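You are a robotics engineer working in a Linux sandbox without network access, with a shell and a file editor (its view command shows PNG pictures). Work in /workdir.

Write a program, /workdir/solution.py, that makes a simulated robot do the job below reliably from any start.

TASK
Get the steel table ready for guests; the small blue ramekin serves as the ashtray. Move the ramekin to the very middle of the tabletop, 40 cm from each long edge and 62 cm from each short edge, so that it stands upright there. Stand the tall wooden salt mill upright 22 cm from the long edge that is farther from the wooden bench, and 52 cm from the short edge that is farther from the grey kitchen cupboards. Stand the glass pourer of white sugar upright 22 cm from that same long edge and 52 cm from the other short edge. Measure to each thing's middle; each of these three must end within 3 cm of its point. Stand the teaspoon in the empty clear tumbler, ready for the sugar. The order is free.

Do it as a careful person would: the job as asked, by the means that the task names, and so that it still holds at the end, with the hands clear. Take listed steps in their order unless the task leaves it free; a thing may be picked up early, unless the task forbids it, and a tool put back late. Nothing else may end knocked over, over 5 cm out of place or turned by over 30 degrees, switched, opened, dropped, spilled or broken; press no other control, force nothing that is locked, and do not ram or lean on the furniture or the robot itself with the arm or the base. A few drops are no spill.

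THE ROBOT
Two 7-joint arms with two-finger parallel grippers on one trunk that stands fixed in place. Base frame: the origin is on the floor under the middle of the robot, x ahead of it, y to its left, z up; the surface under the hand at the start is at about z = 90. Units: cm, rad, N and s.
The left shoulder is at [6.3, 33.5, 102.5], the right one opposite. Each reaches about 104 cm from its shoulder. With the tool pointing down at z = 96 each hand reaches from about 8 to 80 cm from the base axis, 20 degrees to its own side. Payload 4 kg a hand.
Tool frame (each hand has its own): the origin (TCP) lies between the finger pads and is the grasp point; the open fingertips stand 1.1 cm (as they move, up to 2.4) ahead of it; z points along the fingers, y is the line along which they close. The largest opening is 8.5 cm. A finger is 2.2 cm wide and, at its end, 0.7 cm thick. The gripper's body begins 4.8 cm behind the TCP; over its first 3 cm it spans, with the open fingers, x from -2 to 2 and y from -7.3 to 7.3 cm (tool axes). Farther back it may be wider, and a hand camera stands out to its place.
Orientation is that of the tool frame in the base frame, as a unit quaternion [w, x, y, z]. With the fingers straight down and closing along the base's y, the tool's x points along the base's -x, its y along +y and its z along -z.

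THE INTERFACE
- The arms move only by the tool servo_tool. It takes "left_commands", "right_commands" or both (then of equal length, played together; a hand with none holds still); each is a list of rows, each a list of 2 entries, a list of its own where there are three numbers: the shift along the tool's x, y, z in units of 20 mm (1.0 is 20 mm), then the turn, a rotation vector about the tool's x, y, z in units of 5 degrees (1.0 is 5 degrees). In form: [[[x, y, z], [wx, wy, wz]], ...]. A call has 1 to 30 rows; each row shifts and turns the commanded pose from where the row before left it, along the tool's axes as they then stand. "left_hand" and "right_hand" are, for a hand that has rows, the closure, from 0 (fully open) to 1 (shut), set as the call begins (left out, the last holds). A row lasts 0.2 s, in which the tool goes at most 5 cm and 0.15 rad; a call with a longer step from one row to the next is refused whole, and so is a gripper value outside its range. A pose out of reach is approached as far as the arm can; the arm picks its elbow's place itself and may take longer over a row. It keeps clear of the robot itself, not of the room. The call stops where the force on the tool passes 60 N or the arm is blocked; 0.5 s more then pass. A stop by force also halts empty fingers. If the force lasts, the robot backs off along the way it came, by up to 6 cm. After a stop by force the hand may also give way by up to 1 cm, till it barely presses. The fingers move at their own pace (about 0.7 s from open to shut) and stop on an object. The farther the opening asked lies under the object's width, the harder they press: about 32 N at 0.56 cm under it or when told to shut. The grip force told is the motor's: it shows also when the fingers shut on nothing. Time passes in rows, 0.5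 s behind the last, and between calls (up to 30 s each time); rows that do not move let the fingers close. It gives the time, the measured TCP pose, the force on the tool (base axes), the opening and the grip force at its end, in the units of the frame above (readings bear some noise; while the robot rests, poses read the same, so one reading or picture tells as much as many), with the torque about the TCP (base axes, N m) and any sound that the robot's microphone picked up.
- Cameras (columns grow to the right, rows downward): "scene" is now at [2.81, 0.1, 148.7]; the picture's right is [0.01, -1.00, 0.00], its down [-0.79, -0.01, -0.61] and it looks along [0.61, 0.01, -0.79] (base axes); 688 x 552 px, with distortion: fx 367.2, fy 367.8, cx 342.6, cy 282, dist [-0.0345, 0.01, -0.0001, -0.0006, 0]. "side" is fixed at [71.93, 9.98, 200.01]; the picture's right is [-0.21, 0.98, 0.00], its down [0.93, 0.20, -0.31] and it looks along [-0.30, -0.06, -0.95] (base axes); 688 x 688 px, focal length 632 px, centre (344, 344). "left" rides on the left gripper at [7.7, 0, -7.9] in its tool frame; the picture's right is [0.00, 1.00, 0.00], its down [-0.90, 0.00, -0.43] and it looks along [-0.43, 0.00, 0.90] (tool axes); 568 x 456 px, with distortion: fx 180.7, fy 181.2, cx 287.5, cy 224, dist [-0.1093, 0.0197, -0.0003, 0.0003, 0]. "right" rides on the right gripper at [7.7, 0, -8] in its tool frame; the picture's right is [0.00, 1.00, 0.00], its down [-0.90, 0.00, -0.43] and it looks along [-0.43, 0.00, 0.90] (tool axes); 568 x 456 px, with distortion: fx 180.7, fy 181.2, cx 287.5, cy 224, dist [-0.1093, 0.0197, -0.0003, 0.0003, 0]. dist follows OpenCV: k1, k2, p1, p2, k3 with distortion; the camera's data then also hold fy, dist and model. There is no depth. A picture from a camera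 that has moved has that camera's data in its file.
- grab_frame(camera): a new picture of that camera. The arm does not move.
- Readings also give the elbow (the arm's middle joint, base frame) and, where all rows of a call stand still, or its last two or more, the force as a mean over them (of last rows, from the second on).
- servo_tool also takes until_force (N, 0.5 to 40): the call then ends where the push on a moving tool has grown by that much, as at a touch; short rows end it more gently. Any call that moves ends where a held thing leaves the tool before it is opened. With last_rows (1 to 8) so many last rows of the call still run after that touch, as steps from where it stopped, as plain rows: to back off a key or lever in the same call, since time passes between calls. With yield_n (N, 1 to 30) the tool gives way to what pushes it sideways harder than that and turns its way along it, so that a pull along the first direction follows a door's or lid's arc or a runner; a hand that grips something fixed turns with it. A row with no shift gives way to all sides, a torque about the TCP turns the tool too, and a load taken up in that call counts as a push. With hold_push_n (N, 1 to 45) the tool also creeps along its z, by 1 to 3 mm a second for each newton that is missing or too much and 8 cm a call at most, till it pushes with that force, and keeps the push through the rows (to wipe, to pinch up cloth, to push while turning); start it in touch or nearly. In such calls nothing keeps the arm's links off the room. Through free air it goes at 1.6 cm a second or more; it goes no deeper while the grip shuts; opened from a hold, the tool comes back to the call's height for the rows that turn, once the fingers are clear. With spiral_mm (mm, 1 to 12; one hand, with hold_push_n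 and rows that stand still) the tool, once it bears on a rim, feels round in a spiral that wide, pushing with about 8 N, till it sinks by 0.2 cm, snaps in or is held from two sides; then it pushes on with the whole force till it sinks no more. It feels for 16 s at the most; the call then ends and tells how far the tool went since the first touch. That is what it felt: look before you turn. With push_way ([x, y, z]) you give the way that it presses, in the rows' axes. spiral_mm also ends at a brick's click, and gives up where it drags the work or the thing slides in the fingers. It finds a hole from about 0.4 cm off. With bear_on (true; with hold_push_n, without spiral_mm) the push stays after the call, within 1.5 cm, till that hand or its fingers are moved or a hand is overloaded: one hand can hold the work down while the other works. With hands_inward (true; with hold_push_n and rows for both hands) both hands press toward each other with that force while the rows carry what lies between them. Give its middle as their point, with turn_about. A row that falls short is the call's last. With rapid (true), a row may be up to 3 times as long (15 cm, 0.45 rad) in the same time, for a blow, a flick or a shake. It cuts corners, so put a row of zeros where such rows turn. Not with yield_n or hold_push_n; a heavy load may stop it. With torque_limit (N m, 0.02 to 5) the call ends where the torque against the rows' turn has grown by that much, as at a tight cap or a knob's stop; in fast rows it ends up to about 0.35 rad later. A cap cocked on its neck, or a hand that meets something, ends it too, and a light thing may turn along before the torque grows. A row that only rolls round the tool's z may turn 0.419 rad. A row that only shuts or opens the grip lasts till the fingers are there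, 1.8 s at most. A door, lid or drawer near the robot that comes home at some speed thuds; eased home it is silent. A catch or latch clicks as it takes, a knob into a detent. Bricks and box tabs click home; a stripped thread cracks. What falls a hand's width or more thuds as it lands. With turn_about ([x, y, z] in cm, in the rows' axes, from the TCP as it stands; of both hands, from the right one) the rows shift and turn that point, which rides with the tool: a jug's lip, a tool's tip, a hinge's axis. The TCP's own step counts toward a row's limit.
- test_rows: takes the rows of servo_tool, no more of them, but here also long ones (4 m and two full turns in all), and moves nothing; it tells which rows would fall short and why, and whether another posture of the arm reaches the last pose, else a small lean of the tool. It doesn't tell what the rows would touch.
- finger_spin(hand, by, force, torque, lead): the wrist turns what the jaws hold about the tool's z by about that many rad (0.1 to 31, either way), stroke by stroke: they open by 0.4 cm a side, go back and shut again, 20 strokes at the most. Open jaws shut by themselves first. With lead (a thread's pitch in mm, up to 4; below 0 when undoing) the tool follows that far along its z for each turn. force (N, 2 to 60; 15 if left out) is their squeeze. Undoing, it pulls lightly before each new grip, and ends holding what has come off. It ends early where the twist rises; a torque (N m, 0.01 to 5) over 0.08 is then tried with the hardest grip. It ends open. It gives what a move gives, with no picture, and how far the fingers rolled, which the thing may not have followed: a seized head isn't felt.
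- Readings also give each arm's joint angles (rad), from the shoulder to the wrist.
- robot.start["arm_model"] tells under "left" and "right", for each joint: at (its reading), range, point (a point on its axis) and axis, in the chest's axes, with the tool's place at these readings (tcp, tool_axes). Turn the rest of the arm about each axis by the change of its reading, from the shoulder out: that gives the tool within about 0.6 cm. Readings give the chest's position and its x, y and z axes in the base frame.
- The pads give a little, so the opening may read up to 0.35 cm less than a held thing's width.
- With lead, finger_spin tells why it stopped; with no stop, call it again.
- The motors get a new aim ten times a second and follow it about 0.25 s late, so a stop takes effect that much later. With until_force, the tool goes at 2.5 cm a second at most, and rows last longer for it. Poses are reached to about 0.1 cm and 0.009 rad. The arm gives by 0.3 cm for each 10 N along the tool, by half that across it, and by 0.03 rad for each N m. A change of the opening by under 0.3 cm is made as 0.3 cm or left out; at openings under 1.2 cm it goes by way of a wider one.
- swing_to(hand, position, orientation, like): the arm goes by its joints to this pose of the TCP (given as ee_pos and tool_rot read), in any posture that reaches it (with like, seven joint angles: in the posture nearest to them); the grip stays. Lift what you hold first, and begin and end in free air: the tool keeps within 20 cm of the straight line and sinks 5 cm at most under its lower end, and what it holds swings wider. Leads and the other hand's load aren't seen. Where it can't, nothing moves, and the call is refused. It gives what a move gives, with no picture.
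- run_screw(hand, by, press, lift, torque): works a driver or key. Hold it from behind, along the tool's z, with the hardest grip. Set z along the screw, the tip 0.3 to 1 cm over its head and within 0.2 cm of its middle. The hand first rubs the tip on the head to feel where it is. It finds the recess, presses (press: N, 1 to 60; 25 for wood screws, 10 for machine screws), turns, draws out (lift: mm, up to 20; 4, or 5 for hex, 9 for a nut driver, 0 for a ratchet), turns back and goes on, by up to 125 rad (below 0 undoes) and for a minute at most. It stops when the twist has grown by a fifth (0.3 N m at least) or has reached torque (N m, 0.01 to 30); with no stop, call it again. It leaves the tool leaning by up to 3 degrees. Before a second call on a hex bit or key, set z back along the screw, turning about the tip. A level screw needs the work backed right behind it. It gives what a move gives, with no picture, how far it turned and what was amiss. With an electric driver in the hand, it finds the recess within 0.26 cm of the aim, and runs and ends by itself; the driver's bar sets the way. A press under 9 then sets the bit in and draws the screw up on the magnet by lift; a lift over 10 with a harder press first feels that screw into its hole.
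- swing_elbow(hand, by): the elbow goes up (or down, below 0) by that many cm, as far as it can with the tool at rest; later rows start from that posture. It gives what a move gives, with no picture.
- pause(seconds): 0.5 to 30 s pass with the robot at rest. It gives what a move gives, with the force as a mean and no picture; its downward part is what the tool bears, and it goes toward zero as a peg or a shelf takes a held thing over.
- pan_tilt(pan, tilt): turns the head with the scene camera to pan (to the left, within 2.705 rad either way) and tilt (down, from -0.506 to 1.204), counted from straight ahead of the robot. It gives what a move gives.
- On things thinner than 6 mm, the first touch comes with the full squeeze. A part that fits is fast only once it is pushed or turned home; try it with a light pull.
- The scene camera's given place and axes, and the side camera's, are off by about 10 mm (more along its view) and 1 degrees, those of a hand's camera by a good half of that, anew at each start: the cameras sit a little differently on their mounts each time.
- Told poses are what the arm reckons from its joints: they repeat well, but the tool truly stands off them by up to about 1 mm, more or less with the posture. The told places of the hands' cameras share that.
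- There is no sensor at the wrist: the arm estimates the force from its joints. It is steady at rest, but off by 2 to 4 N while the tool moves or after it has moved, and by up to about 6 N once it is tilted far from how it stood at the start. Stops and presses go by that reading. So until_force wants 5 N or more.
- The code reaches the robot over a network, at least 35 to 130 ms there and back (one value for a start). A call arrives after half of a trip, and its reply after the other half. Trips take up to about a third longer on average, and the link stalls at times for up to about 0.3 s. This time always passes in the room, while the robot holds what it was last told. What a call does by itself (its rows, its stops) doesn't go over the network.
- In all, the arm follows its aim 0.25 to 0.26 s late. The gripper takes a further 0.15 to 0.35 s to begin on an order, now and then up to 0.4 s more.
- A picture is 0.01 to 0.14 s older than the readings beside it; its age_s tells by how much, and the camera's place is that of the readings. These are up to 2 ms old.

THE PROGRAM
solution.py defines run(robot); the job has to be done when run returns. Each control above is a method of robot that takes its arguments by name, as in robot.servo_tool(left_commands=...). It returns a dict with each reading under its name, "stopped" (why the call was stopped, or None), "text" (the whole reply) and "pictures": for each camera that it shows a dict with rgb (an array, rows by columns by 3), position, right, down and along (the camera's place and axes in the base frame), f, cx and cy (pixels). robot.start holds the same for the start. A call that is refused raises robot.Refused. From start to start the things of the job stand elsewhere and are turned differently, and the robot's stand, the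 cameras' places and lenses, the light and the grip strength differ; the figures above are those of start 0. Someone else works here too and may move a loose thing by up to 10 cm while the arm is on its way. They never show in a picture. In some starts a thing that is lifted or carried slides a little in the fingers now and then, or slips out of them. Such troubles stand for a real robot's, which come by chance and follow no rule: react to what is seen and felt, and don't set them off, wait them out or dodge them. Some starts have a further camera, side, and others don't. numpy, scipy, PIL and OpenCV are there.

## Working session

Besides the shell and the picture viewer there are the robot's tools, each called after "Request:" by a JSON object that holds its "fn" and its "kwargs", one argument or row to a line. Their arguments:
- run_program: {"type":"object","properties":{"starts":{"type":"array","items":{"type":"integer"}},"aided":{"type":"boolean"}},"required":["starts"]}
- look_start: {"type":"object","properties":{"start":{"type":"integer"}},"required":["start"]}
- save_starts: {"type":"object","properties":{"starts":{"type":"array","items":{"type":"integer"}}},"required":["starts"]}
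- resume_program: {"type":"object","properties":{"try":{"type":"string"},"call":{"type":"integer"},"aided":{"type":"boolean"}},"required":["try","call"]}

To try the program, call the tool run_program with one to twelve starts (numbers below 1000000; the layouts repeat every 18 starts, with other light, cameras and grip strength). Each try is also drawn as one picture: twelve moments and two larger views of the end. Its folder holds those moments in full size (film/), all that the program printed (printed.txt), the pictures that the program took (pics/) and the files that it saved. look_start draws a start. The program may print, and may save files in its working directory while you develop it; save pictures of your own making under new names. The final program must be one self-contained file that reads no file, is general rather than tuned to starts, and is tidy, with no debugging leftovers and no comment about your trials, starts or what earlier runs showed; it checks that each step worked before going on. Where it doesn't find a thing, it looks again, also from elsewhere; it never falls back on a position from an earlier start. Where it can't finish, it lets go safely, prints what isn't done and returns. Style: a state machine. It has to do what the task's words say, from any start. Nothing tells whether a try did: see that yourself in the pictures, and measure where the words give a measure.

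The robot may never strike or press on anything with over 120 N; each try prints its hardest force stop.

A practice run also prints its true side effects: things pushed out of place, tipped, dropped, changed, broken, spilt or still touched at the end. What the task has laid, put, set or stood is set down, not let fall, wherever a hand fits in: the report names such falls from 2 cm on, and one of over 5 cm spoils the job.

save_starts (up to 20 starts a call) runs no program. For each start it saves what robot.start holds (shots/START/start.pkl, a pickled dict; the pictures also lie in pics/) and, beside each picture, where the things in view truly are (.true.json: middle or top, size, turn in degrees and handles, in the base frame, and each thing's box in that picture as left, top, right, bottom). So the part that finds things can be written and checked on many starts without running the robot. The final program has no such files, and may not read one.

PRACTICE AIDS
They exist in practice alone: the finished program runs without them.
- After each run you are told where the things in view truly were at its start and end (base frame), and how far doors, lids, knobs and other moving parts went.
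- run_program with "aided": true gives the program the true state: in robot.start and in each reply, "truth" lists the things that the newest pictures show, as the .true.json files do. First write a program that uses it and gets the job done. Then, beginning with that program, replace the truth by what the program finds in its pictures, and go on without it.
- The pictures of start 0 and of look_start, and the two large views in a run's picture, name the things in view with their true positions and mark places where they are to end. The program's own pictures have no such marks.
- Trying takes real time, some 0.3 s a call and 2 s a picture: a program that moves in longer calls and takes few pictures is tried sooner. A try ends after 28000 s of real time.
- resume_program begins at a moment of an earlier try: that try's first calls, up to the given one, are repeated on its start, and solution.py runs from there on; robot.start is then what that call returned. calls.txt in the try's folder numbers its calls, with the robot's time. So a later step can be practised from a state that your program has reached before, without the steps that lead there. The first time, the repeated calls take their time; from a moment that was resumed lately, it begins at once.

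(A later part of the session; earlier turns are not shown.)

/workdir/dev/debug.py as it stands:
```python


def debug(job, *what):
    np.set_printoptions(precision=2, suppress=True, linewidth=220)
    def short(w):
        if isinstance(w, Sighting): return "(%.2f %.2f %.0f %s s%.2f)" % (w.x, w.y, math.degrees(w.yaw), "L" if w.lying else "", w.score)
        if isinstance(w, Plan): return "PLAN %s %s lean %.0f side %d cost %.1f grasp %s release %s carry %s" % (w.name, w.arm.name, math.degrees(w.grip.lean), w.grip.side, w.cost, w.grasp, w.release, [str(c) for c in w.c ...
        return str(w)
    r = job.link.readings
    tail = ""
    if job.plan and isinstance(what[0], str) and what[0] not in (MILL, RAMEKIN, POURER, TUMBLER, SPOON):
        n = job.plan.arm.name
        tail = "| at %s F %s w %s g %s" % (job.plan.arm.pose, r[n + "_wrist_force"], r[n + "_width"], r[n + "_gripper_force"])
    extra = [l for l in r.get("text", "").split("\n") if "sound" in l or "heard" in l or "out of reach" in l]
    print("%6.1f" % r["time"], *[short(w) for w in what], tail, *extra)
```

```bash
cd /workdir && ls dev && cat dev/build.sh && wc -l dev/*.py && cat dev/p0_head.py
```

```text
base.py
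build.sh
crop.py
data.py
debug.py
p0_head.py
p1_camera.py
p2_things.py
p3_arms.py
p4_plan.py
p5_job.py
replay.py
t_clut.py
t_edge.py
t_find.py
t_plan.py
t_prof.py
t_shape.py
t_spoon.py
t_table.py
#!/bin/bash
cd /workdir/dev
cat p0_head.py p1_camera.py p2_things.py p3_arms.py p4_plan.py p5_job.py > ../solution.py
if [ "$1" = final ]; then python3 strip.py; else cat debug.py >> ../solution.py; fi
python3 -m py_compile ../solution.py
   51 dev/base.py
    9 dev/crop.py
   15 dev/data.py
   15 dev/debug.py
   47 dev/p0_head.py
  240 dev/p1_camera.py
  345 dev/p2_things.py
  163 dev/p3_arms.py
  220 dev/p4_plan.py
  241 dev/p5_job.py
   13 dev/replay.py
   13 dev/t_clut.py
   17 dev/t_edge.py
   26 dev/t_find.py
   28 dev/t_plan.py
   27 dev/t_prof.py
   42 dev/t_shape.py
   19 dev/t_spoon.py
   18 dev/t_table.py
 1549 total
"""Lays the steel table: ramekin, salt mill and sugar pourer to their points, the teaspoon into the tumbler.

Lengths are in cm and angles in rad. A tool pose is (x, y, z, yaw, lean): yaw is the heading of the hand's camera
side, and lean tips the fingers from straight down toward that heading.
"""
import itertools
import math
from dataclasses import dataclass, replace
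from enum import Enum, auto

import cv2
import numpy as np
from scipy import ndimage
from scipy.optimize import least_squares
from scipy.spatial.transform import Rotation

UP = np.array([0.0, 0.0, 1.0])
SURFACE_Z = 90.0
TABLE_HALF = np.array([40.0, 62.0])
WIDE_OPEN = 8.5
MOUNT_SPREAD = np.array([0.7, 0.7, 1.2, 0.014, 0.014, 0.014])

MILL, RAMEKIN, POURER, TUMBLER, SPOON = "salt mill", "ramekin", "sugar pourer", "tumbler", "teaspoon"
EK, E0 = 6, 4
BOWL = (4.6, 2.3, 1.35)
SPOON_HEIGHTS = ((-7, -1, 2, 7), (0.4, 1.0, 0.8, 1.0))
HW0, HW1 = 0.45, 0.25
SA, SC, SD = 0.75, 25, 150


FREE_STEP, CARRY_STEP = 3.2, 1.8
HOVER = 9.0
CARRY_HEIGHTS = (3.0, 7.5, 12.0, 16.5, 21.0)
LIFT_COSTS = {MILL: 2.0, POURER: 2.0, RAMEKIN: 2.0, SPOON: 0.3}
GRIP_POINTS = {MILL: (15.2, 0.0), POURER: (11.2, 0.0), RAMEKIN: (4.2, 4.15)}
OPENINGS = {MILL: 8.5, POURER: 8.5, RAMEKIN: 3.6, SPOON: 3.4}
HELD_WIDTHS = {MILL: (3.5, 5.9), POURER: (4.5, 7.1), RAMEKIN: (0.15, 1.6), SPOON: (0.15, 1.6)}
SPOON_LEANS, SPOON_SLANTS = (12, 24), (0.3, 0.42)
SPOON_HOLD, SPOON_CORNER = -5.2, 1.5
TUMBLER_BOTTOM = 1.5
GOALS = {RAMEKIN: (0.0, 0.0), MILL: (22 - 40.0, 62 - 52.0), POURER: (22 - 40.0, 52 - 62.0)}
FOUND = {MILL: 0.45, RAMEKIN: 0.5, POURER: 0.52, TUMBLER: 0.5, SPOON: 0.44}


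SURVEY_STOPS = ((38, 30, 123, -math.pi / 2, 0.0), (44, 24, 126, 0.0, 0.56), (52, 29, 126, 0.0, 0.56), (40, 32, 126, 0.0, 0.56))
```

```bash
cd /workdir && cat dev/p1_camera.py
```

```text
# ---------------------------------------------------------------- cameras

class View:
    """One picture with its camera; `mounts` holds the estimated mounting error of each camera."""

    def __init__(self, camera, picture, mounts, opening=WIDE_OPEN):
        self.camera, self.mounts = camera, mounts
        self.rgb = np.asarray(picture["rgb"])[..., :3].astype(np.float32)
        self.told_place = np.array(picture["position"], float)
        axes = np.array([picture[k] for k in ("right", "down", "along")], float).T
        self.told_axes = Rotation.from_matrix(axes).as_matrix()
        self.focal = np.array([picture["f"], picture.get("fy", picture["f"])], float)
        self.centre = np.array([picture["cx"], picture["cy"]], float)
        self.dist = np.array(picture.get("dist", np.zeros(5)), float)
        self.usable = np.zeros(self.rgb.shape[:2], np.float32)
        self.usable[3:-3, 3:-3] = 1
        if camera != "scene":
            outline = gripper_outline(opening) * self.focal + self.centre
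            cv2.fillPoly(self.usable, [np.round(outline).astype(np.int32)], 0)

    def pose(self, mount=None):
        mount = self.mounts[self.camera] if mount is None else mount
        return (self.told_place + self.told_axes @ mount[:3],
                self.told_axes @ Rotation.from_rotvec(mount[3:]).as_matrix())

    def project(self, points, mount=None):
        """Pixels of base-frame points; those behind or far beside the lens land outside the picture."""
        place, axes = self.pose(mount)
        local = (points - place.astype(points.dtype)) @ axes.astype(points.dtype)
        depth = np.maximum(local[..., 2], 1e-3)
        x, y = np.clip(local[..., 0] / depth, -4, 4), np.clip(local[..., 1] / depth, -4, 4)
        k1, k2, p1, p2, k3 = (float(k) for k in self.dist)
        r2 = x * x + y * y
        radial = 1 + r2 * (k1 + r2 * (k2 + r2 * k3))
        u = x * radial + 2 * p1 * x * y + p2 * (r2 + 2 * x * x)
        v = y * radial + p1 * (r2 + 2 * y * y) + 2 * p2 * x * y
        u = np.where(local[..., 2] > 1, u, 99)
        return np.stack([u * float(self.focal[0]) + float(self.centre[0]),
                         v * float(self.focal[1]) + float(self.centre[1])], -1)

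    def bearings(self, pixels):
        """Unit rays through pixels, in the camera's own axes."""
        matrix = np.array([[self.focal[0], 0, self.centre[0]], [0, self.focal[1], self.centre[1]], [0, 0, 1]])
        flat = cv2.undistortPointsIter(np.reshape(pixels, (-1, 1, 2)).astype(float), matrix, self.dist, None, None,
                                       (cv2.TERM_CRITERIA_COUNT, 30, 0)).reshape(-1, 2)
        return unit(np.column_stack([flat, np.ones(len(flat))]))

    def sees(self, pixels):
        return sample(self.usable, pixels) > 0.99


def gripper_outline(opening):
    """What a hand's own gripper covers in its camera, in focal lengths from the picture's centre."""
    gap, tip = opening / 24.4, 0.03 + 0.07 * (opening / WIDE_OPEN) ** 2
    half = np.array([(max(gap - 0.09, 0), 0.56), (max(gap - 0.09, 0), tip), (gap + 0.17, tip), (gap + 0.33, tip + 0.23),
                     (gap + 0.6, tip + 0.3), (1.7, 1.1), (1.7, 1.4)])
    return np.concatenate([half, half[::-1] * [-1, 1]])


def sample(image, pixels):
    """Values of an image at fractional pixels of any array shape; zero outside."""
    flat = pixels.reshape(-1, 2).astype(np.float32)
    count = len(flat)
    grid = np.pad(flat, ((0, -count % 512), (0, 0))).reshape(-1, 512, 2)
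    values = cv2.remap(image, grid, None, cv2.INTER_LINEAR, borderMode=cv2.BORDER_CONSTANT)
    return values.reshape((-1,) + image.shape[2:])[:count].reshape(pixels.shape[:-1] + image.shape[2:])


def unit(vectors):
    return vectors / np.maximum(np.linalg.norm(vectors, axis=-1, keepdims=True), 1e-9)


def soften(misses, scale):
    """Residuals whose squares form the Cauchy loss."""
    return np.sign(misses) * scale * np.sqrt(np.log1p((misses / scale) ** 2))


def heading(angle):
    return np.array([math.cos(angle), math.sin(angle), 0.0])


def wrap(angle):
    return (angle + math.pi) % (2 * math.pi) - math.pi


# ---------------------------------------------------------------- the table

class Table:
    """The tabletop's frame: x runs from the robot's long edge to the far one, y to the robot's left."""

    def __init__(self, x, y, yaw, z):
        self.middle, self.yaw, self.z = np.array([x, y, z]), yaw, z
        self.axes = Rotation.from_rotvec([0, 0, yaw]).as_matrix()

    def to_base(self, points):
        return np.asarray(points) @ self.axes.T + self.middle

    def to_table(self, points):
        return (np.asarray(points) - self.middle) @ self.axes

    def margin(self, points):
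        """How far points lie inside the tabletop's edge."""
        return np.min(TABLE_HALF - np.abs(self.to_table(points)[..., :2]), -1)


def table_border(spacing):
    """Points along the four edges in the table's frame, with their outward normals."""
    points, normals = [], []
    for across in (0, 1):
        along = np.arange(3 - TABLE_HALF[1 - across], TABLE_HALF[1 - across] - 2.9, spacing)
        for sign in (-1, 1):
            edge, normal = np.zeros((2, len(along), 3))
            edge[:, across], edge[:, 1 - across], normal[:, across] = sign * TABLE_HALF[across], along, sign
            points.append(edge)
            normals.append(normal)
    return np.concatenate(points), np.concatenate(normals)


def steel_map(view):
    """High on bright bare steel, low on wood, plants and shade."""
    red, blue = view.rgb[..., 0], view.rgb[..., 2]
    return cv2.GaussianBlur(blue - np.maximum(red - blue, 0), (0, 0), 0.7)


def guess_table(view):
    """The rectangle of the tabletop's size that is brightest inside against outside."""
    xs, ys = np.arange(-30.0, 190), np.arange(-130.0, 131)
    grid = np.stack(np.meshgrid(xs, ys, [SURFACE_Z], indexing="ij"), -1)[:, :, 0]
    pixels = view.project(grid)
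    plan, seen = sample(steel_map(view), pixels), view.sees(pixels)
    plan = np.where(seen, plan - np.percentile(plan[seen], 65), 0).astype(np.float32)
    offsets = np.stack(np.meshgrid(np.arange(-80.0, 81), np.arange(-80.0, 81), [0.0], indexing="ij"), -1)[:, :, 0]
    best = None
    for yaw in np.radians(np.arange(-30, 31, 1.5)):
        depth = Table(0, 0, yaw, 0).margin(offsets)
        kernel = np.where(np.abs(depth) < 6, np.clip(depth / 2, -1, 1), 0).astype(np.float32)
        score = cv2.filter2D(plan, -1, kernel, borderType=cv2.BORDER_CONSTANT)
        i, j = np.unravel_index(score.argmax(), score.shape)
        if best is None or score[i, j] > best[0]:
            best = score[i, j], Table(xs[i], ys[j], yaw, SURFACE_Z)
    return best[1]


def find_border(view, steel, table, reach):
    """Where the table's edges run in a picture, searched `reach` pixels round where they are expected."""
    points, outward = table_border(1.5)
    pixels = view.project(table.to_base(points))
    tangent = unit(view.project(table.to_base(points + 0.3 * np.cross(UP, outward))) - pixels)
    normal = tangent[:, ::-1] * [1, -1]
    normal *= np.sign(np.sum(normal * (view.project(table.to_base(points + 0.3 * outward)) - pixels), -1))[:, None]
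    steps = np.arange(-reach - 2, reach + 2.1, 0.5)
    lines = pixels[:, None] + steps[:, None] * normal[:, None]
    profile = np.mean([sample(steel, lines + side * tangent[:, None]) for side in (-1.5, 0, 1.5)], 0)
    drop = profile[:, :-4] - profile[:, 4:]
    inner, outer = (sample(view.rgb, lines + side * normal[:, None])[:, 2:-2] for side in (-2.5, 2.5))
    warmer = (outer - inner) @ np.array([1.0, 0.0, -1.0])
    darker = outer.sum(-1) < 0.5 * inner.sum(-1)
    rows, peak = np.arange(len(drop)), np.where((warmer > 15) | darker, drop, 0)[:, 1:-1].argmax(1) + 1
    before, top, after = (drop[rows, peak + k] for k in (-1, 0, 1))
    shift = steps[peak + 2] + 0.25 * np.clip((after - before) / np.maximum(2 * top - before - after, 1e-3), -1, 1)
    good = view.sees(lines).all(1) & (top > 20) & (top >= np.maximum(before, after)) & (np.abs(shift) < reach)
    return points[good], (pixels + shift[:, None] * normal)[good], normal[good]


def plan_picture(view, grid):
    """A view laid flat on a plane, with even contrast, and the mask of what it covers well."""
    pixels = view.project(grid)
    grey = cv2.GaussianBlur(sample(view.rgb.mean(-1), pixels), (0, 0), 1.0)
    detail = grey - cv2.GaussianBlur(grey, (0, 0), 5)
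    flat = 128 + 50 * detail / np.sqrt(cv2.GaussianBlur(detail ** 2, (0, 0), 6) + 9)
    steep = unit(view.pose()[0] - grid)[..., 2] > 0.45
    covered = cv2.erode((view.sees(pixels) & steep).astype(np.uint8), np.ones((21, 21), np.uint8))
    return np.clip(flat, 0, 255).astype(np.uint8), covered


def match_views(views, table):
    """Pairs of rays to the same marks on the floor and on the table, for every two views."""
    pairs = []
    for height, cell, half in ((0.0, 0.8, (170, 200)), (table.z + 2, 0.3, TABLE_HALF - 2)):
        xs, ys = (np.arange(-h, h, cell) + c for h, c in zip(half, table.middle))
        grid = np.stack(np.meshgrid(xs, ys, [height], indexing="ij"), -1)[:, :, 0].astype(np.float32)
        plans = [plan_picture(view, grid) for view in views]
        for i, j in itertools.combinations(range(len(views)), 2):
            (first, first_mask), (second, second_mask) = plans[i], plans[j]
            corners = cv2.goodFeaturesToTrack(first, 400, 0.05, 9, mask=first_mask & second_mask, blockSize=9)
            if corners is None:
                continue
            tracked, status, _ = cv2.calcOpticalFlowPyrLK(first, second, corners, None, winSize=(19, 19), maxLevel=1)
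            patch = np.stack(np.meshgrid(np.arange(-9, 10), np.arange(-9, 10)), -1).reshape(-1, 2)
            looks = [sample(image, spots + patch) - 128.0 for image, spots in ((first, corners), (second, tracked))]
            alike = (np.sum(unit(looks[0]) * unit(looks[1]), -1) > 0.75) & (status[:, 0] > 0)
            if alike.sum() >= 5:
                rays = [view.bearings(view.project(sample(grid, spots[alike, 0])))
                        for view, spots in ((views[i], corners), (views[j], tracked))]
                pairs.append((views[i], views[j], *rays))
    return pairs


def ray_misses(first, second, first_rays, second_rays, mounts):
    """By how many pixels, about, the paired rays of two views pass each other."""
    (a_place, a_axes), (b_place, b_axes) = (view.pose(mounts[view.camera]) for view in (first, second))
    a, b, baseline = first_rays @ a_axes.T, second_rays @ b_axes.T, unit(b_place - a_place)
    a_side, b_side = np.cross(baseline, a), np.cross(baseline, b)
    slack = np.sum(b_side ** 2, -1) / first.focal[0] ** 2 + np.sum(a_side ** 2, -1) / second.focal[0] ** 2
    return np.sum(a_side * b, -1) / np.sqrt(slack + 1e-12)


def fit_table(views, table, mounts):
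    """Fits the table's place and the cameras' mounting errors together to the edges in all views.

    Updates `mounts`; returns the table and whether the edges confirm it."""
    cameras = sorted(mounts)
    steel, pairs = [steel_map(view) for view in views], []
    state = np.concatenate([[*table.middle[:2], table.yaw, table.z]] + [mounts[c] for c in cameras])
    spread = np.concatenate([MOUNT_SPREAD * (1.0 if c == "scene" else 0.6) for c in cameras])

    def unpack(values):
        return Table(*values[:4]), dict(zip(cameras, values[4:].reshape(-1, 6)))

    def misses(values, found):
        trial, trial_mounts = unpack(values)
        return np.concatenate([
            np.sum((view.project(trial.to_base(points), trial_mounts[view.camera]) - pixels) * normal, -1)
            for view, (points, pixels, normal) in zip(views, found)])

    def cost(values, found, scale):
        marks = np.concatenate([[0.0]] + [ray_misses(*pair, unpack(values)[1]) for pair in pairs])
        return np.concatenate([soften(misses(values, found), scale) / 5.0, soften(marks, scale) / 0.7,
                               values[4:] / spread, [(values[3] - SURFACE_Z) / 0.15]])

    for reach, scale in ((20, 4.0), (10, 2.0), (4, 0.8), (3, 0.5)):
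        found = [find_border(view, image, table, reach) for view, image in zip(views, steel)]
        if reach == 4:
            pairs = match_views(views, table)
        state = least_squares(cost, state, args=(found, scale), x_scale="jac", max_nfev=25).x
        table, fitted = unpack(state)
        mounts.update(fitted)
    on_edge = np.concatenate([points for points, _, _ in found])[np.abs(misses(state, found)) < 1]
    support = [np.sum(on_edge[:, k] * sign > TABLE_HALF[k] - 0.1) for k in (0, 1) for sign in (-1, 1)]
    return table, sorted(support)[1] >= 20 and min(support) >= 5
```

```bash
cd /workdir && cat dev/p2_things.py
```

```text
# ---------------------------------------------------------------- the things

@dataclass(frozen=True)
class Shape:
    """A round thing, as (height, radius) pairs from its foot up."""
    height: float
    radius: float
    wall: tuple
    rims: tuple = ()
    seams: tuple = ()
    head: tuple = ()
    colour: str = ""
    wall_weight: float = 1.0


SHAPES = {
    MILL: Shape(18.0, 2.8, wall=((0.3, 2.6), (12.5, 2.3)), seams=((0.3, 2.6),), head=(15.3, 2.35), colour="wood"),
    RAMEKIN: Shape(4.6, 4.5, wall=((0.2, 4.2), (4.4, 4.5)), rims=((4.6, 4.4), (4.6, 4.15)), seams=((0.0, 4.1),),
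                   colour="blue"),
    POURER: Shape(13.5, 3.4, wall=((0.3, 3.25), (10.5, 2.9)), rims=((12.85, 2.7),), seams=((11.7, 2.75), (0.7, 3.2))),
    TUMBLER: Shape(9.2, 4.0, wall=((0.3, 3.35), (9.2, 4.05)), rims=((9.25, 3.8),), seams=((0.2, 3.3),),
                   wall_weight=0.3),
}


@dataclass(frozen=True)
class Sighting:
    """Where a thing is: its middle on the table, and its heading if it lies (toward the top, or the spoon's bowl)."""
    x: float
    y: float
    yaw: float = 0.0
    lying: bool = False
    score: float = 0.0

    @property
    def xy(self):
        return np.array([self.x, self.y])

    @property
    def pose(self):
        return np.array([self.x, self.y, self.yaw])


class Evidence:
    """Edge and colour maps of one view, which outlines are matched against."""

    def __init__(self, view, table):
        self.view, self.table = view, table
        self.eye = view.pose()[0].astype(np.float32)
        spots = np.stack(np.meshgrid(np.arange(-38.0, 0), np.arange(-55.0, 56), [0.0]), -1).reshape(-1, 3)
        pixels = view.project(table.to_base(spots))
        pixels = pixels[view.sees(pixels)]
        pixels = pixels if len(pixels) > 50 else np.argwhere(view.usable > 0)[::97, ::-1]

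        smooth = cv2.GaussianBlur(view.rgb, (0, 0), 0.7)
        detail = smooth - cv2.GaussianBlur(view.rgb, (0, 0), 4)
        dx, dy = (cv2.Scharr(detail, -1, *order) / 32 for order in ((1, 0), (0, 1)))
        xx, yy, xy = (cv2.GaussianBlur((a * b).mean(-1), (0, 0), 0.7) for a, b in ((dx, dx), (dy, dy), (dx, dy)))
        energy = xx + yy
        floor = EK * np.percentile(sample(energy, pixels), 40) + E0
        self.edges = np.dstack([yy - xx, -2 * xy]) / (energy + floor)[..., None].astype(np.float32)
        self.faint = np.dstack([yy - xx, -2 * xy]) / (energy + 0.2 * floor)[..., None].astype(np.float32)
        self.busy = cv2.GaussianBlur(energy / (energy + 60), (0, 0), 1.5)
        self.grey = smooth.mean(-1)
        self.grain = float(math.sqrt(floor))

        logs = np.log(smooth + 12)
        red, green, blue = np.moveaxis(logs - np.median(sample(logs, pixels), 0), -1, 0)
        self.colours = {
            "blue": np.clip((blue - red - 0.12) / 0.2, 0, 1),
            "wood": np.clip((red - blue - 0.2) / 0.15, 0, 1) * np.clip((red - green - 0.06) / 0.06, 0, 1),
            "green": np.clip((green - np.maximum(red, blue) - 0.1) / 0.1, 0, 1),
        }
        self.colours["any"] = np.maximum.reduce(list(self.colours.values()))
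        self.open = view.usable.copy()

    def hide(self, points, spare=2):
        """Leaves out what lies behind a body, given by points on its hull."""
        pixels = self.view.project(points)
        if np.abs(pixels).max() < 2000:
            hull = cv2.convexHull(np.round(pixels).astype(np.int32))
            cv2.fillConvexPoly(self.open, hull, 0)
            cv2.polylines(self.open, [hull], True, 0, 2 * spare + 1)

    def hide_balls(self, balls):
        """Leaves out what lies behind balls, given as rows of (x, y, z, radius)."""
        corners = unit(np.array([c for c in itertools.product((-1, 0, 1), repeat=3) if any(c)], float))
        for ball in balls:
            self.hide(ball[:3] + ball[3] * corners)

    def edge_sums(self, edges, points, tangents, weights):
        """Weighted edge agreement along outlines, and the weight that is in sight."""
        pixels = self.view.project(points)
        way = unit(self.view.project(points + 0.2 * tangents) - pixels)
        found = sample(edges, pixels)
        agree = found[..., 0] * (way[..., 0] ** 2 - way[..., 1] ** 2) + found[..., 1] * 2 * way[..., 0] * way[..., 1]
        shown = weights * sample(self.open, pixels)
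        return np.sum(agree * shown, -1), np.sum(shown, -1)

    def mean(self, image, points):
        pixels = self.view.project(points)
        shown = sample(self.open, pixels)
        return np.sum(sample(image, pixels) * shown, -1) / (np.sum(shown, -1) + 0.5)


def body_frames(name, poses, lying, table):
    """Foot points and axes of a round thing for an array of (x, y, yaw)."""
    shape = SHAPES[name]
    feet = np.column_stack([poses[:, :2], np.full(len(poses), table.z)])
    axes = np.tile(UP, (len(poses), 1))
    if lying:
        axes = np.column_stack([np.cos(poses[:, 2]), np.sin(poses[:, 2]), np.zeros(len(poses))])
        feet = feet - axes * shape.height / 2 + UP * (shape.radius - 0.2)
    return feet.astype(np.float32)[:, None], axes.astype(np.float32)[:, None]


def score_round(name, evidence, poses, lying):
    """How well a round thing at each pose explains a view, and which share of it is in sight."""
    shape = SHAPES[name]
    foot, axis = body_frames(name, poses, lying, evidence.table)
    eye_height = np.sum((evidence.eye - foot) * axis, -1, keepdims=True)
    toward = evidence.eye - foot - eye_height * axis + np.float32(1e-3)
    eye_range, toward = np.linalg.norm(toward, axis=-1, keepdims=True), unit(toward)
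    side = np.cross(axis, toward)
    (z0, r0), (z1, r1) = shape.wall
    slope = (r1 - r0) / (z1 - z0)
    grazing = (r0 + slope * (eye_height - z0)) / eye_range
    parts = []

    steps = np.linspace(0.06, 0.94, int(z1 - z0) + 2, dtype=np.float32)[:, None]
    heights, radii = z0 + steps * (z1 - z0), r0 + steps * (r1 - r0)
    cosine = np.clip(grazing, -1, 1)
    slant = eye_range / np.hypot(eye_range, eye_height - z1 / 2)
    for sign in (-1, 1):
        radial = cosine * toward + sign * np.sqrt(1 - cosine ** 2) * side
        points = foot + heights * axis + radii * radial
        weight = shape.wall_weight * slant * (np.abs(grazing) < 0.9) * np.ones_like(steps)
        parts.append((points, np.broadcast_to(axis + slope * radial, points.shape), weight))

    turn = np.linspace(0, 2 * math.pi, 24, endpoint=False, dtype=np.float32)[:, None]
    radial, tangent = np.cos(turn) * toward + np.sin(turn) * side, np.cos(turn) * side - np.sin(turn) * toward
    facing = np.cos(turn) > np.maximum(grazing, 0) + 0.1
    for z, r in shape.rims:
        parts.append((foot + z * axis + r * radial, tangent, (facing | (eye_height > z)) * np.float32(r / 3)))
    for z, r in shape.seams:
        parts.append((foot + z * axis + r * radial, tangent, facing * np.float32(shape.wall_weight * r / 4)))
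    skin = [foot + heights * axis + radii * (math.cos(a) * toward + math.sin(a) * side) for a in (-0.6, 0, 0.6)]
    if shape.head:
        z, r = shape.head
        over = np.cross(unit(evidence.eye - foot - z * axis), side)
        radial, tangent = np.cos(turn) * over + np.sin(turn) * side, np.cos(turn) * side - np.sin(turn) * over
        parts.append((foot + z * axis + r * radial, tangent,
                      (np.sum(radial * axis, -1, keepdims=True) > -0.25) * np.float32(r / 3)))
        skin.append(foot + z * axis + 0.7 * r * radial)

    points, tangents, weights = (np.concatenate(column, 1) for column in zip(*parts))
    agree, shown = evidence.edge_sums(evidence.edges, points, tangents, weights[..., 0])
    share = shown / weights.sum((1, 2))
    score = agree / (shown + 1)
    skin = np.concatenate(skin, 1)
    if name == MILL:
        score *= evidence.mean(evidence.colours["wood"], skin)
    elif name == RAMEKIN:
        blue = evidence.mean(evidence.colours["blue"], skin)
        score *= np.where(grazing[:, 0, 0] < 0.6, 0.4 + 0.6 * blue, 1.0)
    else:
        z, r = shape.rims[0]
        lid = foot + z * axis + r * radial
        score *= 1 - evidence.mean(evidence.colours["any"], skin)
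        score *= np.clip(0.3 + 1.5 * evidence.mean(evidence.busy, lid), 0, 1)
    return score, share


def spoon_points(poses, table, along, across):
    """Base-frame points of spoons at an array of (x, y, yaw), from offsets along and across them."""
    cos, sin = np.cos(poses[:, 2:3]), np.sin(poses[:, 2:3])
    height = table.z + np.interp(along, *SPOON_HEIGHTS)
    return np.stack([poses[:, :1] + along * cos - across * sin, poses[:, 1:2] + along * sin + across * cos,
                     np.broadcast_to(height, (len(poses), len(along)))], -1).astype(np.float32)


def score_spoon(evidence, poses):
    """A glittering oval bowl with a thin streak of a handle behind it."""
    table = evidence.table
    turn = np.linspace(0, 2 * math.pi, 20, endpoint=False)
    rim = spoon_points(poses, table, BOWL[0] + BOWL[1] * np.cos(turn), BOWL[2] * np.sin(turn))
    agree, shown = evidence.edge_sums(evidence.edges, rim, unit(np.roll(rim, -1, 1) - np.roll(rim, 1, 1)), 1.0)
    bowl, share = agree / (shown + 1), shown / len(turn)
    glitter = evidence.mean(evidence.busy, rim)
    around = spoon_points(poses, table, BOWL[0] + (BOWL[1] + 1.6) * np.cos(turn), (BOWL[2] + 1.6) * np.sin(turn))
    alone = 1 - evidence.mean(evidence.busy, around)

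    along = np.linspace(-6.5, 1.5, 17)
    width = np.interp(along, (-6.5, 1.5), (HW0, HW1))
    left, middle, right = (spoon_points(poses, table, along, k * width) for k in (1, 0, -1))
    way = unit(np.gradient(middle, axis=1))
    sides = [evidence.edge_sums(evidence.faint, edge, way, 1.0) for edge in (left, right)]
    streak = (sides[0][0] + sides[1][0]) / (sides[0][1] + sides[1][1] + 1)
    centre = evidence.mean(evidence.grey, middle)
    flanks = [centre - evidence.mean(evidence.grey, spoon_points(poses, table, along, k * (width + 0.3))) for k in (-1, 1)]
    ridge = np.maximum(np.minimum(*flanks), 0)
    handle = 0.6 * np.maximum(streak, 0) + 0.4 * ridge / (ridge + 2 * evidence.grain)
    plain = 1 - evidence.mean(evidence.colours["any"], np.concatenate([rim, middle], 1))
    score = np.sqrt(np.maximum(bowl, 0) * np.clip(0.2 + 2 * glitter, 0, 1) * (handle + 0.02)) * alone * plain
    return score, np.minimum(share, 0.3 + sides[0][1] / len(along))


def score_poses(name, evidences, poses, lying):
    """The score of each pose, averaged over the views that show it, and how fully it is shown."""
    total, seen = np.zeros(len(poses)), np.zeros(len(poses))
    for evidence, start in itertools.product(evidences, range(0, len(poses), 2000)):
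        some = slice(start, start + 2000)
        score, share = (score_spoon(evidence, poses[some]) if name == SPOON
                        else score_round(name, evidence, poses[some], lying))
        weight = np.clip((share - 0.25) / 0.4, 0, 1)
        total[some] += weight * score
        seen[some] += weight
    return total / np.maximum(seen, 1), np.minimum(seen, 1)


def refine(name, evidences, pose, lying, step):
    """Climbs from a pose to the best one near it."""
    turns = (-0.15, 0, 0.15) if lying else (0,)
    moves = np.array(list(itertools.product((-1, 0, 1), (-1, 0, 1), turns)))
    score = 0.0
    for _ in range(30):
        poses = pose + step * moves
        scores = score_poses(name, evidences, poses, lying)[0]
        best = scores.argmax()
        if scores[best] <= score + 1e-6:
            step /= 2
        pose, score = poses[best], scores[best]
        if step < 0.04:
            break
    return Sighting(float(pose[0]), float(pose[1]), float(wrap(pose[2])), lying, float(score))


def search(name, evidences, spots, lying, step):
    """The best sighting of a thing whose middle (the spoon's bowl) is near one of the spots."""
    table = evidences[0].table
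    yaws = np.radians(np.arange(0, 360, 10 if name == SPOON else 15)) if lying else np.zeros(1)
    if lying:
        height, cue = (0.7, "busy") if name == SPOON else (SHAPES[name].radius, SHAPES[name].colour)
        probe = np.column_stack([spots, np.full(len(spots), table.z + height)])[:, None]
        probe = probe + 1.2 * np.array([heading(a) for a in np.arange(8) * math.pi / 4])
        if cue:
            promise = np.max([e.mean(e.busy if cue == "busy" else e.colours[cue], probe) for e in evidences], 0)
            spots = spots[promise > 0.12]
    poses = np.column_stack([np.repeat(spots, len(yaws), 0), np.tile(yaws, len(spots))])
    if name == SPOON:
        poses[:, :2] -= BOWL[0] * np.column_stack([np.cos(poses[:, 2]), np.sin(poses[:, 2])])
    scores, found = score_poses(name, evidences, poses, lying)[0], [Sighting(0, 0)]
    while len(found) < 7 and scores.max(initial=0) > 0:
        pose = poses[scores.argmax()]
        found.append(refine(name, evidences, pose, lying, step / 2))
        scores[(np.linalg.norm(poses[:, :2] - pose[:2], axis=1) < 1.5) & (np.abs(wrap(poses[:, 2] - pose[2])) < 0.4)] = 0
    return sorted(found, key=lambda s: -s.score)


def hull_points(name, sighting, table):
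    """Points on the hull of a thing as it was seen."""
    pose = sighting.pose[None]
    if name == SPOON:
        return spoon_points(pose, table, np.array([-7, -7, 4.5, 4.5, 7]), np.array([-0.5, 0.5, -1.5, 1.5, 0]))[0]
    shape = SHAPES[name]
    foot, axis = (a[0, 0] for a in body_frames(name, pose, sighting.lying, table))
    first = unit(np.cross(axis, UP + 0.01 * heading(sighting.yaw)))
    turn = np.linspace(0, 2 * math.pi, 16, endpoint=False)[:, None]
    radial = np.cos(turn) * first + np.sin(turn) * np.cross(axis, first)
    circles = shape.wall + shape.rims + (((shape.head[0] + 1, shape.head[1]),) if shape.head else ())
    return np.concatenate([foot + z * axis + r * radial for z, r in circles])


def stereo_points(first, others, table):
    """Points on whatever rises from the table, where one view's marks agree with those of two views near it."""
    rows, columns = np.mgrid[:first.rgb.shape[0], :first.rgb.shape[1]]
    eye, axes = first.pose()
    rays = (first.bearings(np.dstack([columns, rows])) @ axes.T).reshape(rows.shape + (3,)).astype(np.float32)
    run = rays / np.maximum(-rays[..., 2:], 0.2)

    def detail(view):
        return cv2.GaussianBlur(view.rgb, (0, 0), 0.8) - cv2.GaussianBlur(view.rgb, (0, 0), 2.5)

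    def pooled(a, b):
        return cv2.blur((a * b).mean(-1), (7, 7))

    marks, other_marks = detail(first), [detail(view) for view in others]
    strength = pooled(marks, marks)
    heights = np.arange(-3.0, 27, 0.75)
    agreement = np.ones((len(heights),) + rows.shape, np.float32)
    for layer, height in zip(agreement, heights):
        points = eye.astype(np.float32) + run * np.float32(eye[2] - table.z - height)
        for view, image in zip(others, other_marks):
            pixels = view.project(points)
            seen = sample(image, pixels)
            alike = pooled(marks, seen) / np.sqrt((strength + 0.3) * (pooled(seen, seen) + 0.3))
            np.minimum(layer, alike * view.sees(pixels), out=layer)
    height = heights[agreement.argmax(0)]
    points = eye + run * (eye[2] - table.z - height)[..., None]
    steady = cv2.blur((np.abs(height - cv2.medianBlur(height.astype(np.float32), 5)) < 1).astype(np.float32), (5, 5))
    good = (agreement.max(0) > SA) & (steady > 0.7) & (height > 1.4) & (height < heights[-1]) & (first.usable > 0)
    leafy = first.rgb[..., 1] > 1.1 * np.maximum(first.rgb[..., 0], first.rgb[..., 2])
    over_table = table.margin(eye + run * (eye[2] - table.z)) > 2
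    return points[good & (rays[..., 2] < -0.45) & (over_table | (leafy & (table.margin(points) > -height / 3)))]


class Clutter:
    """The distance to everything on the table that is not one of the job's things."""

    def __init__(self, points, things, table):
        self.table = table
        for name, sighting in things.items():
            points = points[body_distance(name, sighting, table, points) > 2.5]
        self.corner = np.append(-TABLE_HALF - 15, 0)
        counts = np.zeros(np.append(2 * TABLE_HALF + 31, 45).astype(int), np.float32)
        cells = self.cells(points)
        np.add.at(counts, cells, 1)
        solid = (counts > 0) & (ndimage.uniform_filter(counts, 3) * 27 > SC)
        labels, _ = ndimage.label(ndimage.binary_dilation(solid, iterations=1))
        solid &= np.bincount(labels[cells], minlength=labels.max() + 1)[labels] > SD
        solid = np.logical_or.accumulate(solid[..., ::-1], -1)[..., ::-1]
        self.heights = solid.sum(-1)
        self.field = ndimage.distance_transform_edt(~solid) if solid.any() else np.full(solid.shape, 99.0)

    def cells(self, points):
        index = np.round(self.table.to_table(points) - self.corner).astype(int)
        return tuple(np.moveaxis(np.clip(index, 0, np.append(2 * TABLE_HALF + 30, 44).astype(int)), -1, 0))

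    def distance(self, points):
        return self.field[self.cells(points)]


def body_distance(name, sighting, table, points):
    """Distance of points from a thing, taken as an upright cylinder or a lying capsule."""
    offset = points - np.array([sighting.x, sighting.y, table.z])
    if not sighting.lying:
        shape = SHAPES[name]
        out, over = np.hypot(offset[..., 0], offset[..., 1]) - shape.radius, offset[..., 2] - shape.height
        return np.hypot(np.maximum(out, 0), np.maximum(over, 0)) + np.minimum(np.maximum(out, over), 0)
    half, radius, height = (6.0, 1.3, 0.2) if name == SPOON else (SHAPES[name].height / 2, *[SHAPES[name].radius] * 2)
    axis = heading(sighting.yaw)
    along = np.clip(offset @ axis, -half, half)
    return np.linalg.norm(offset - along[..., None] * axis - height * UP, axis=-1) - radius
```

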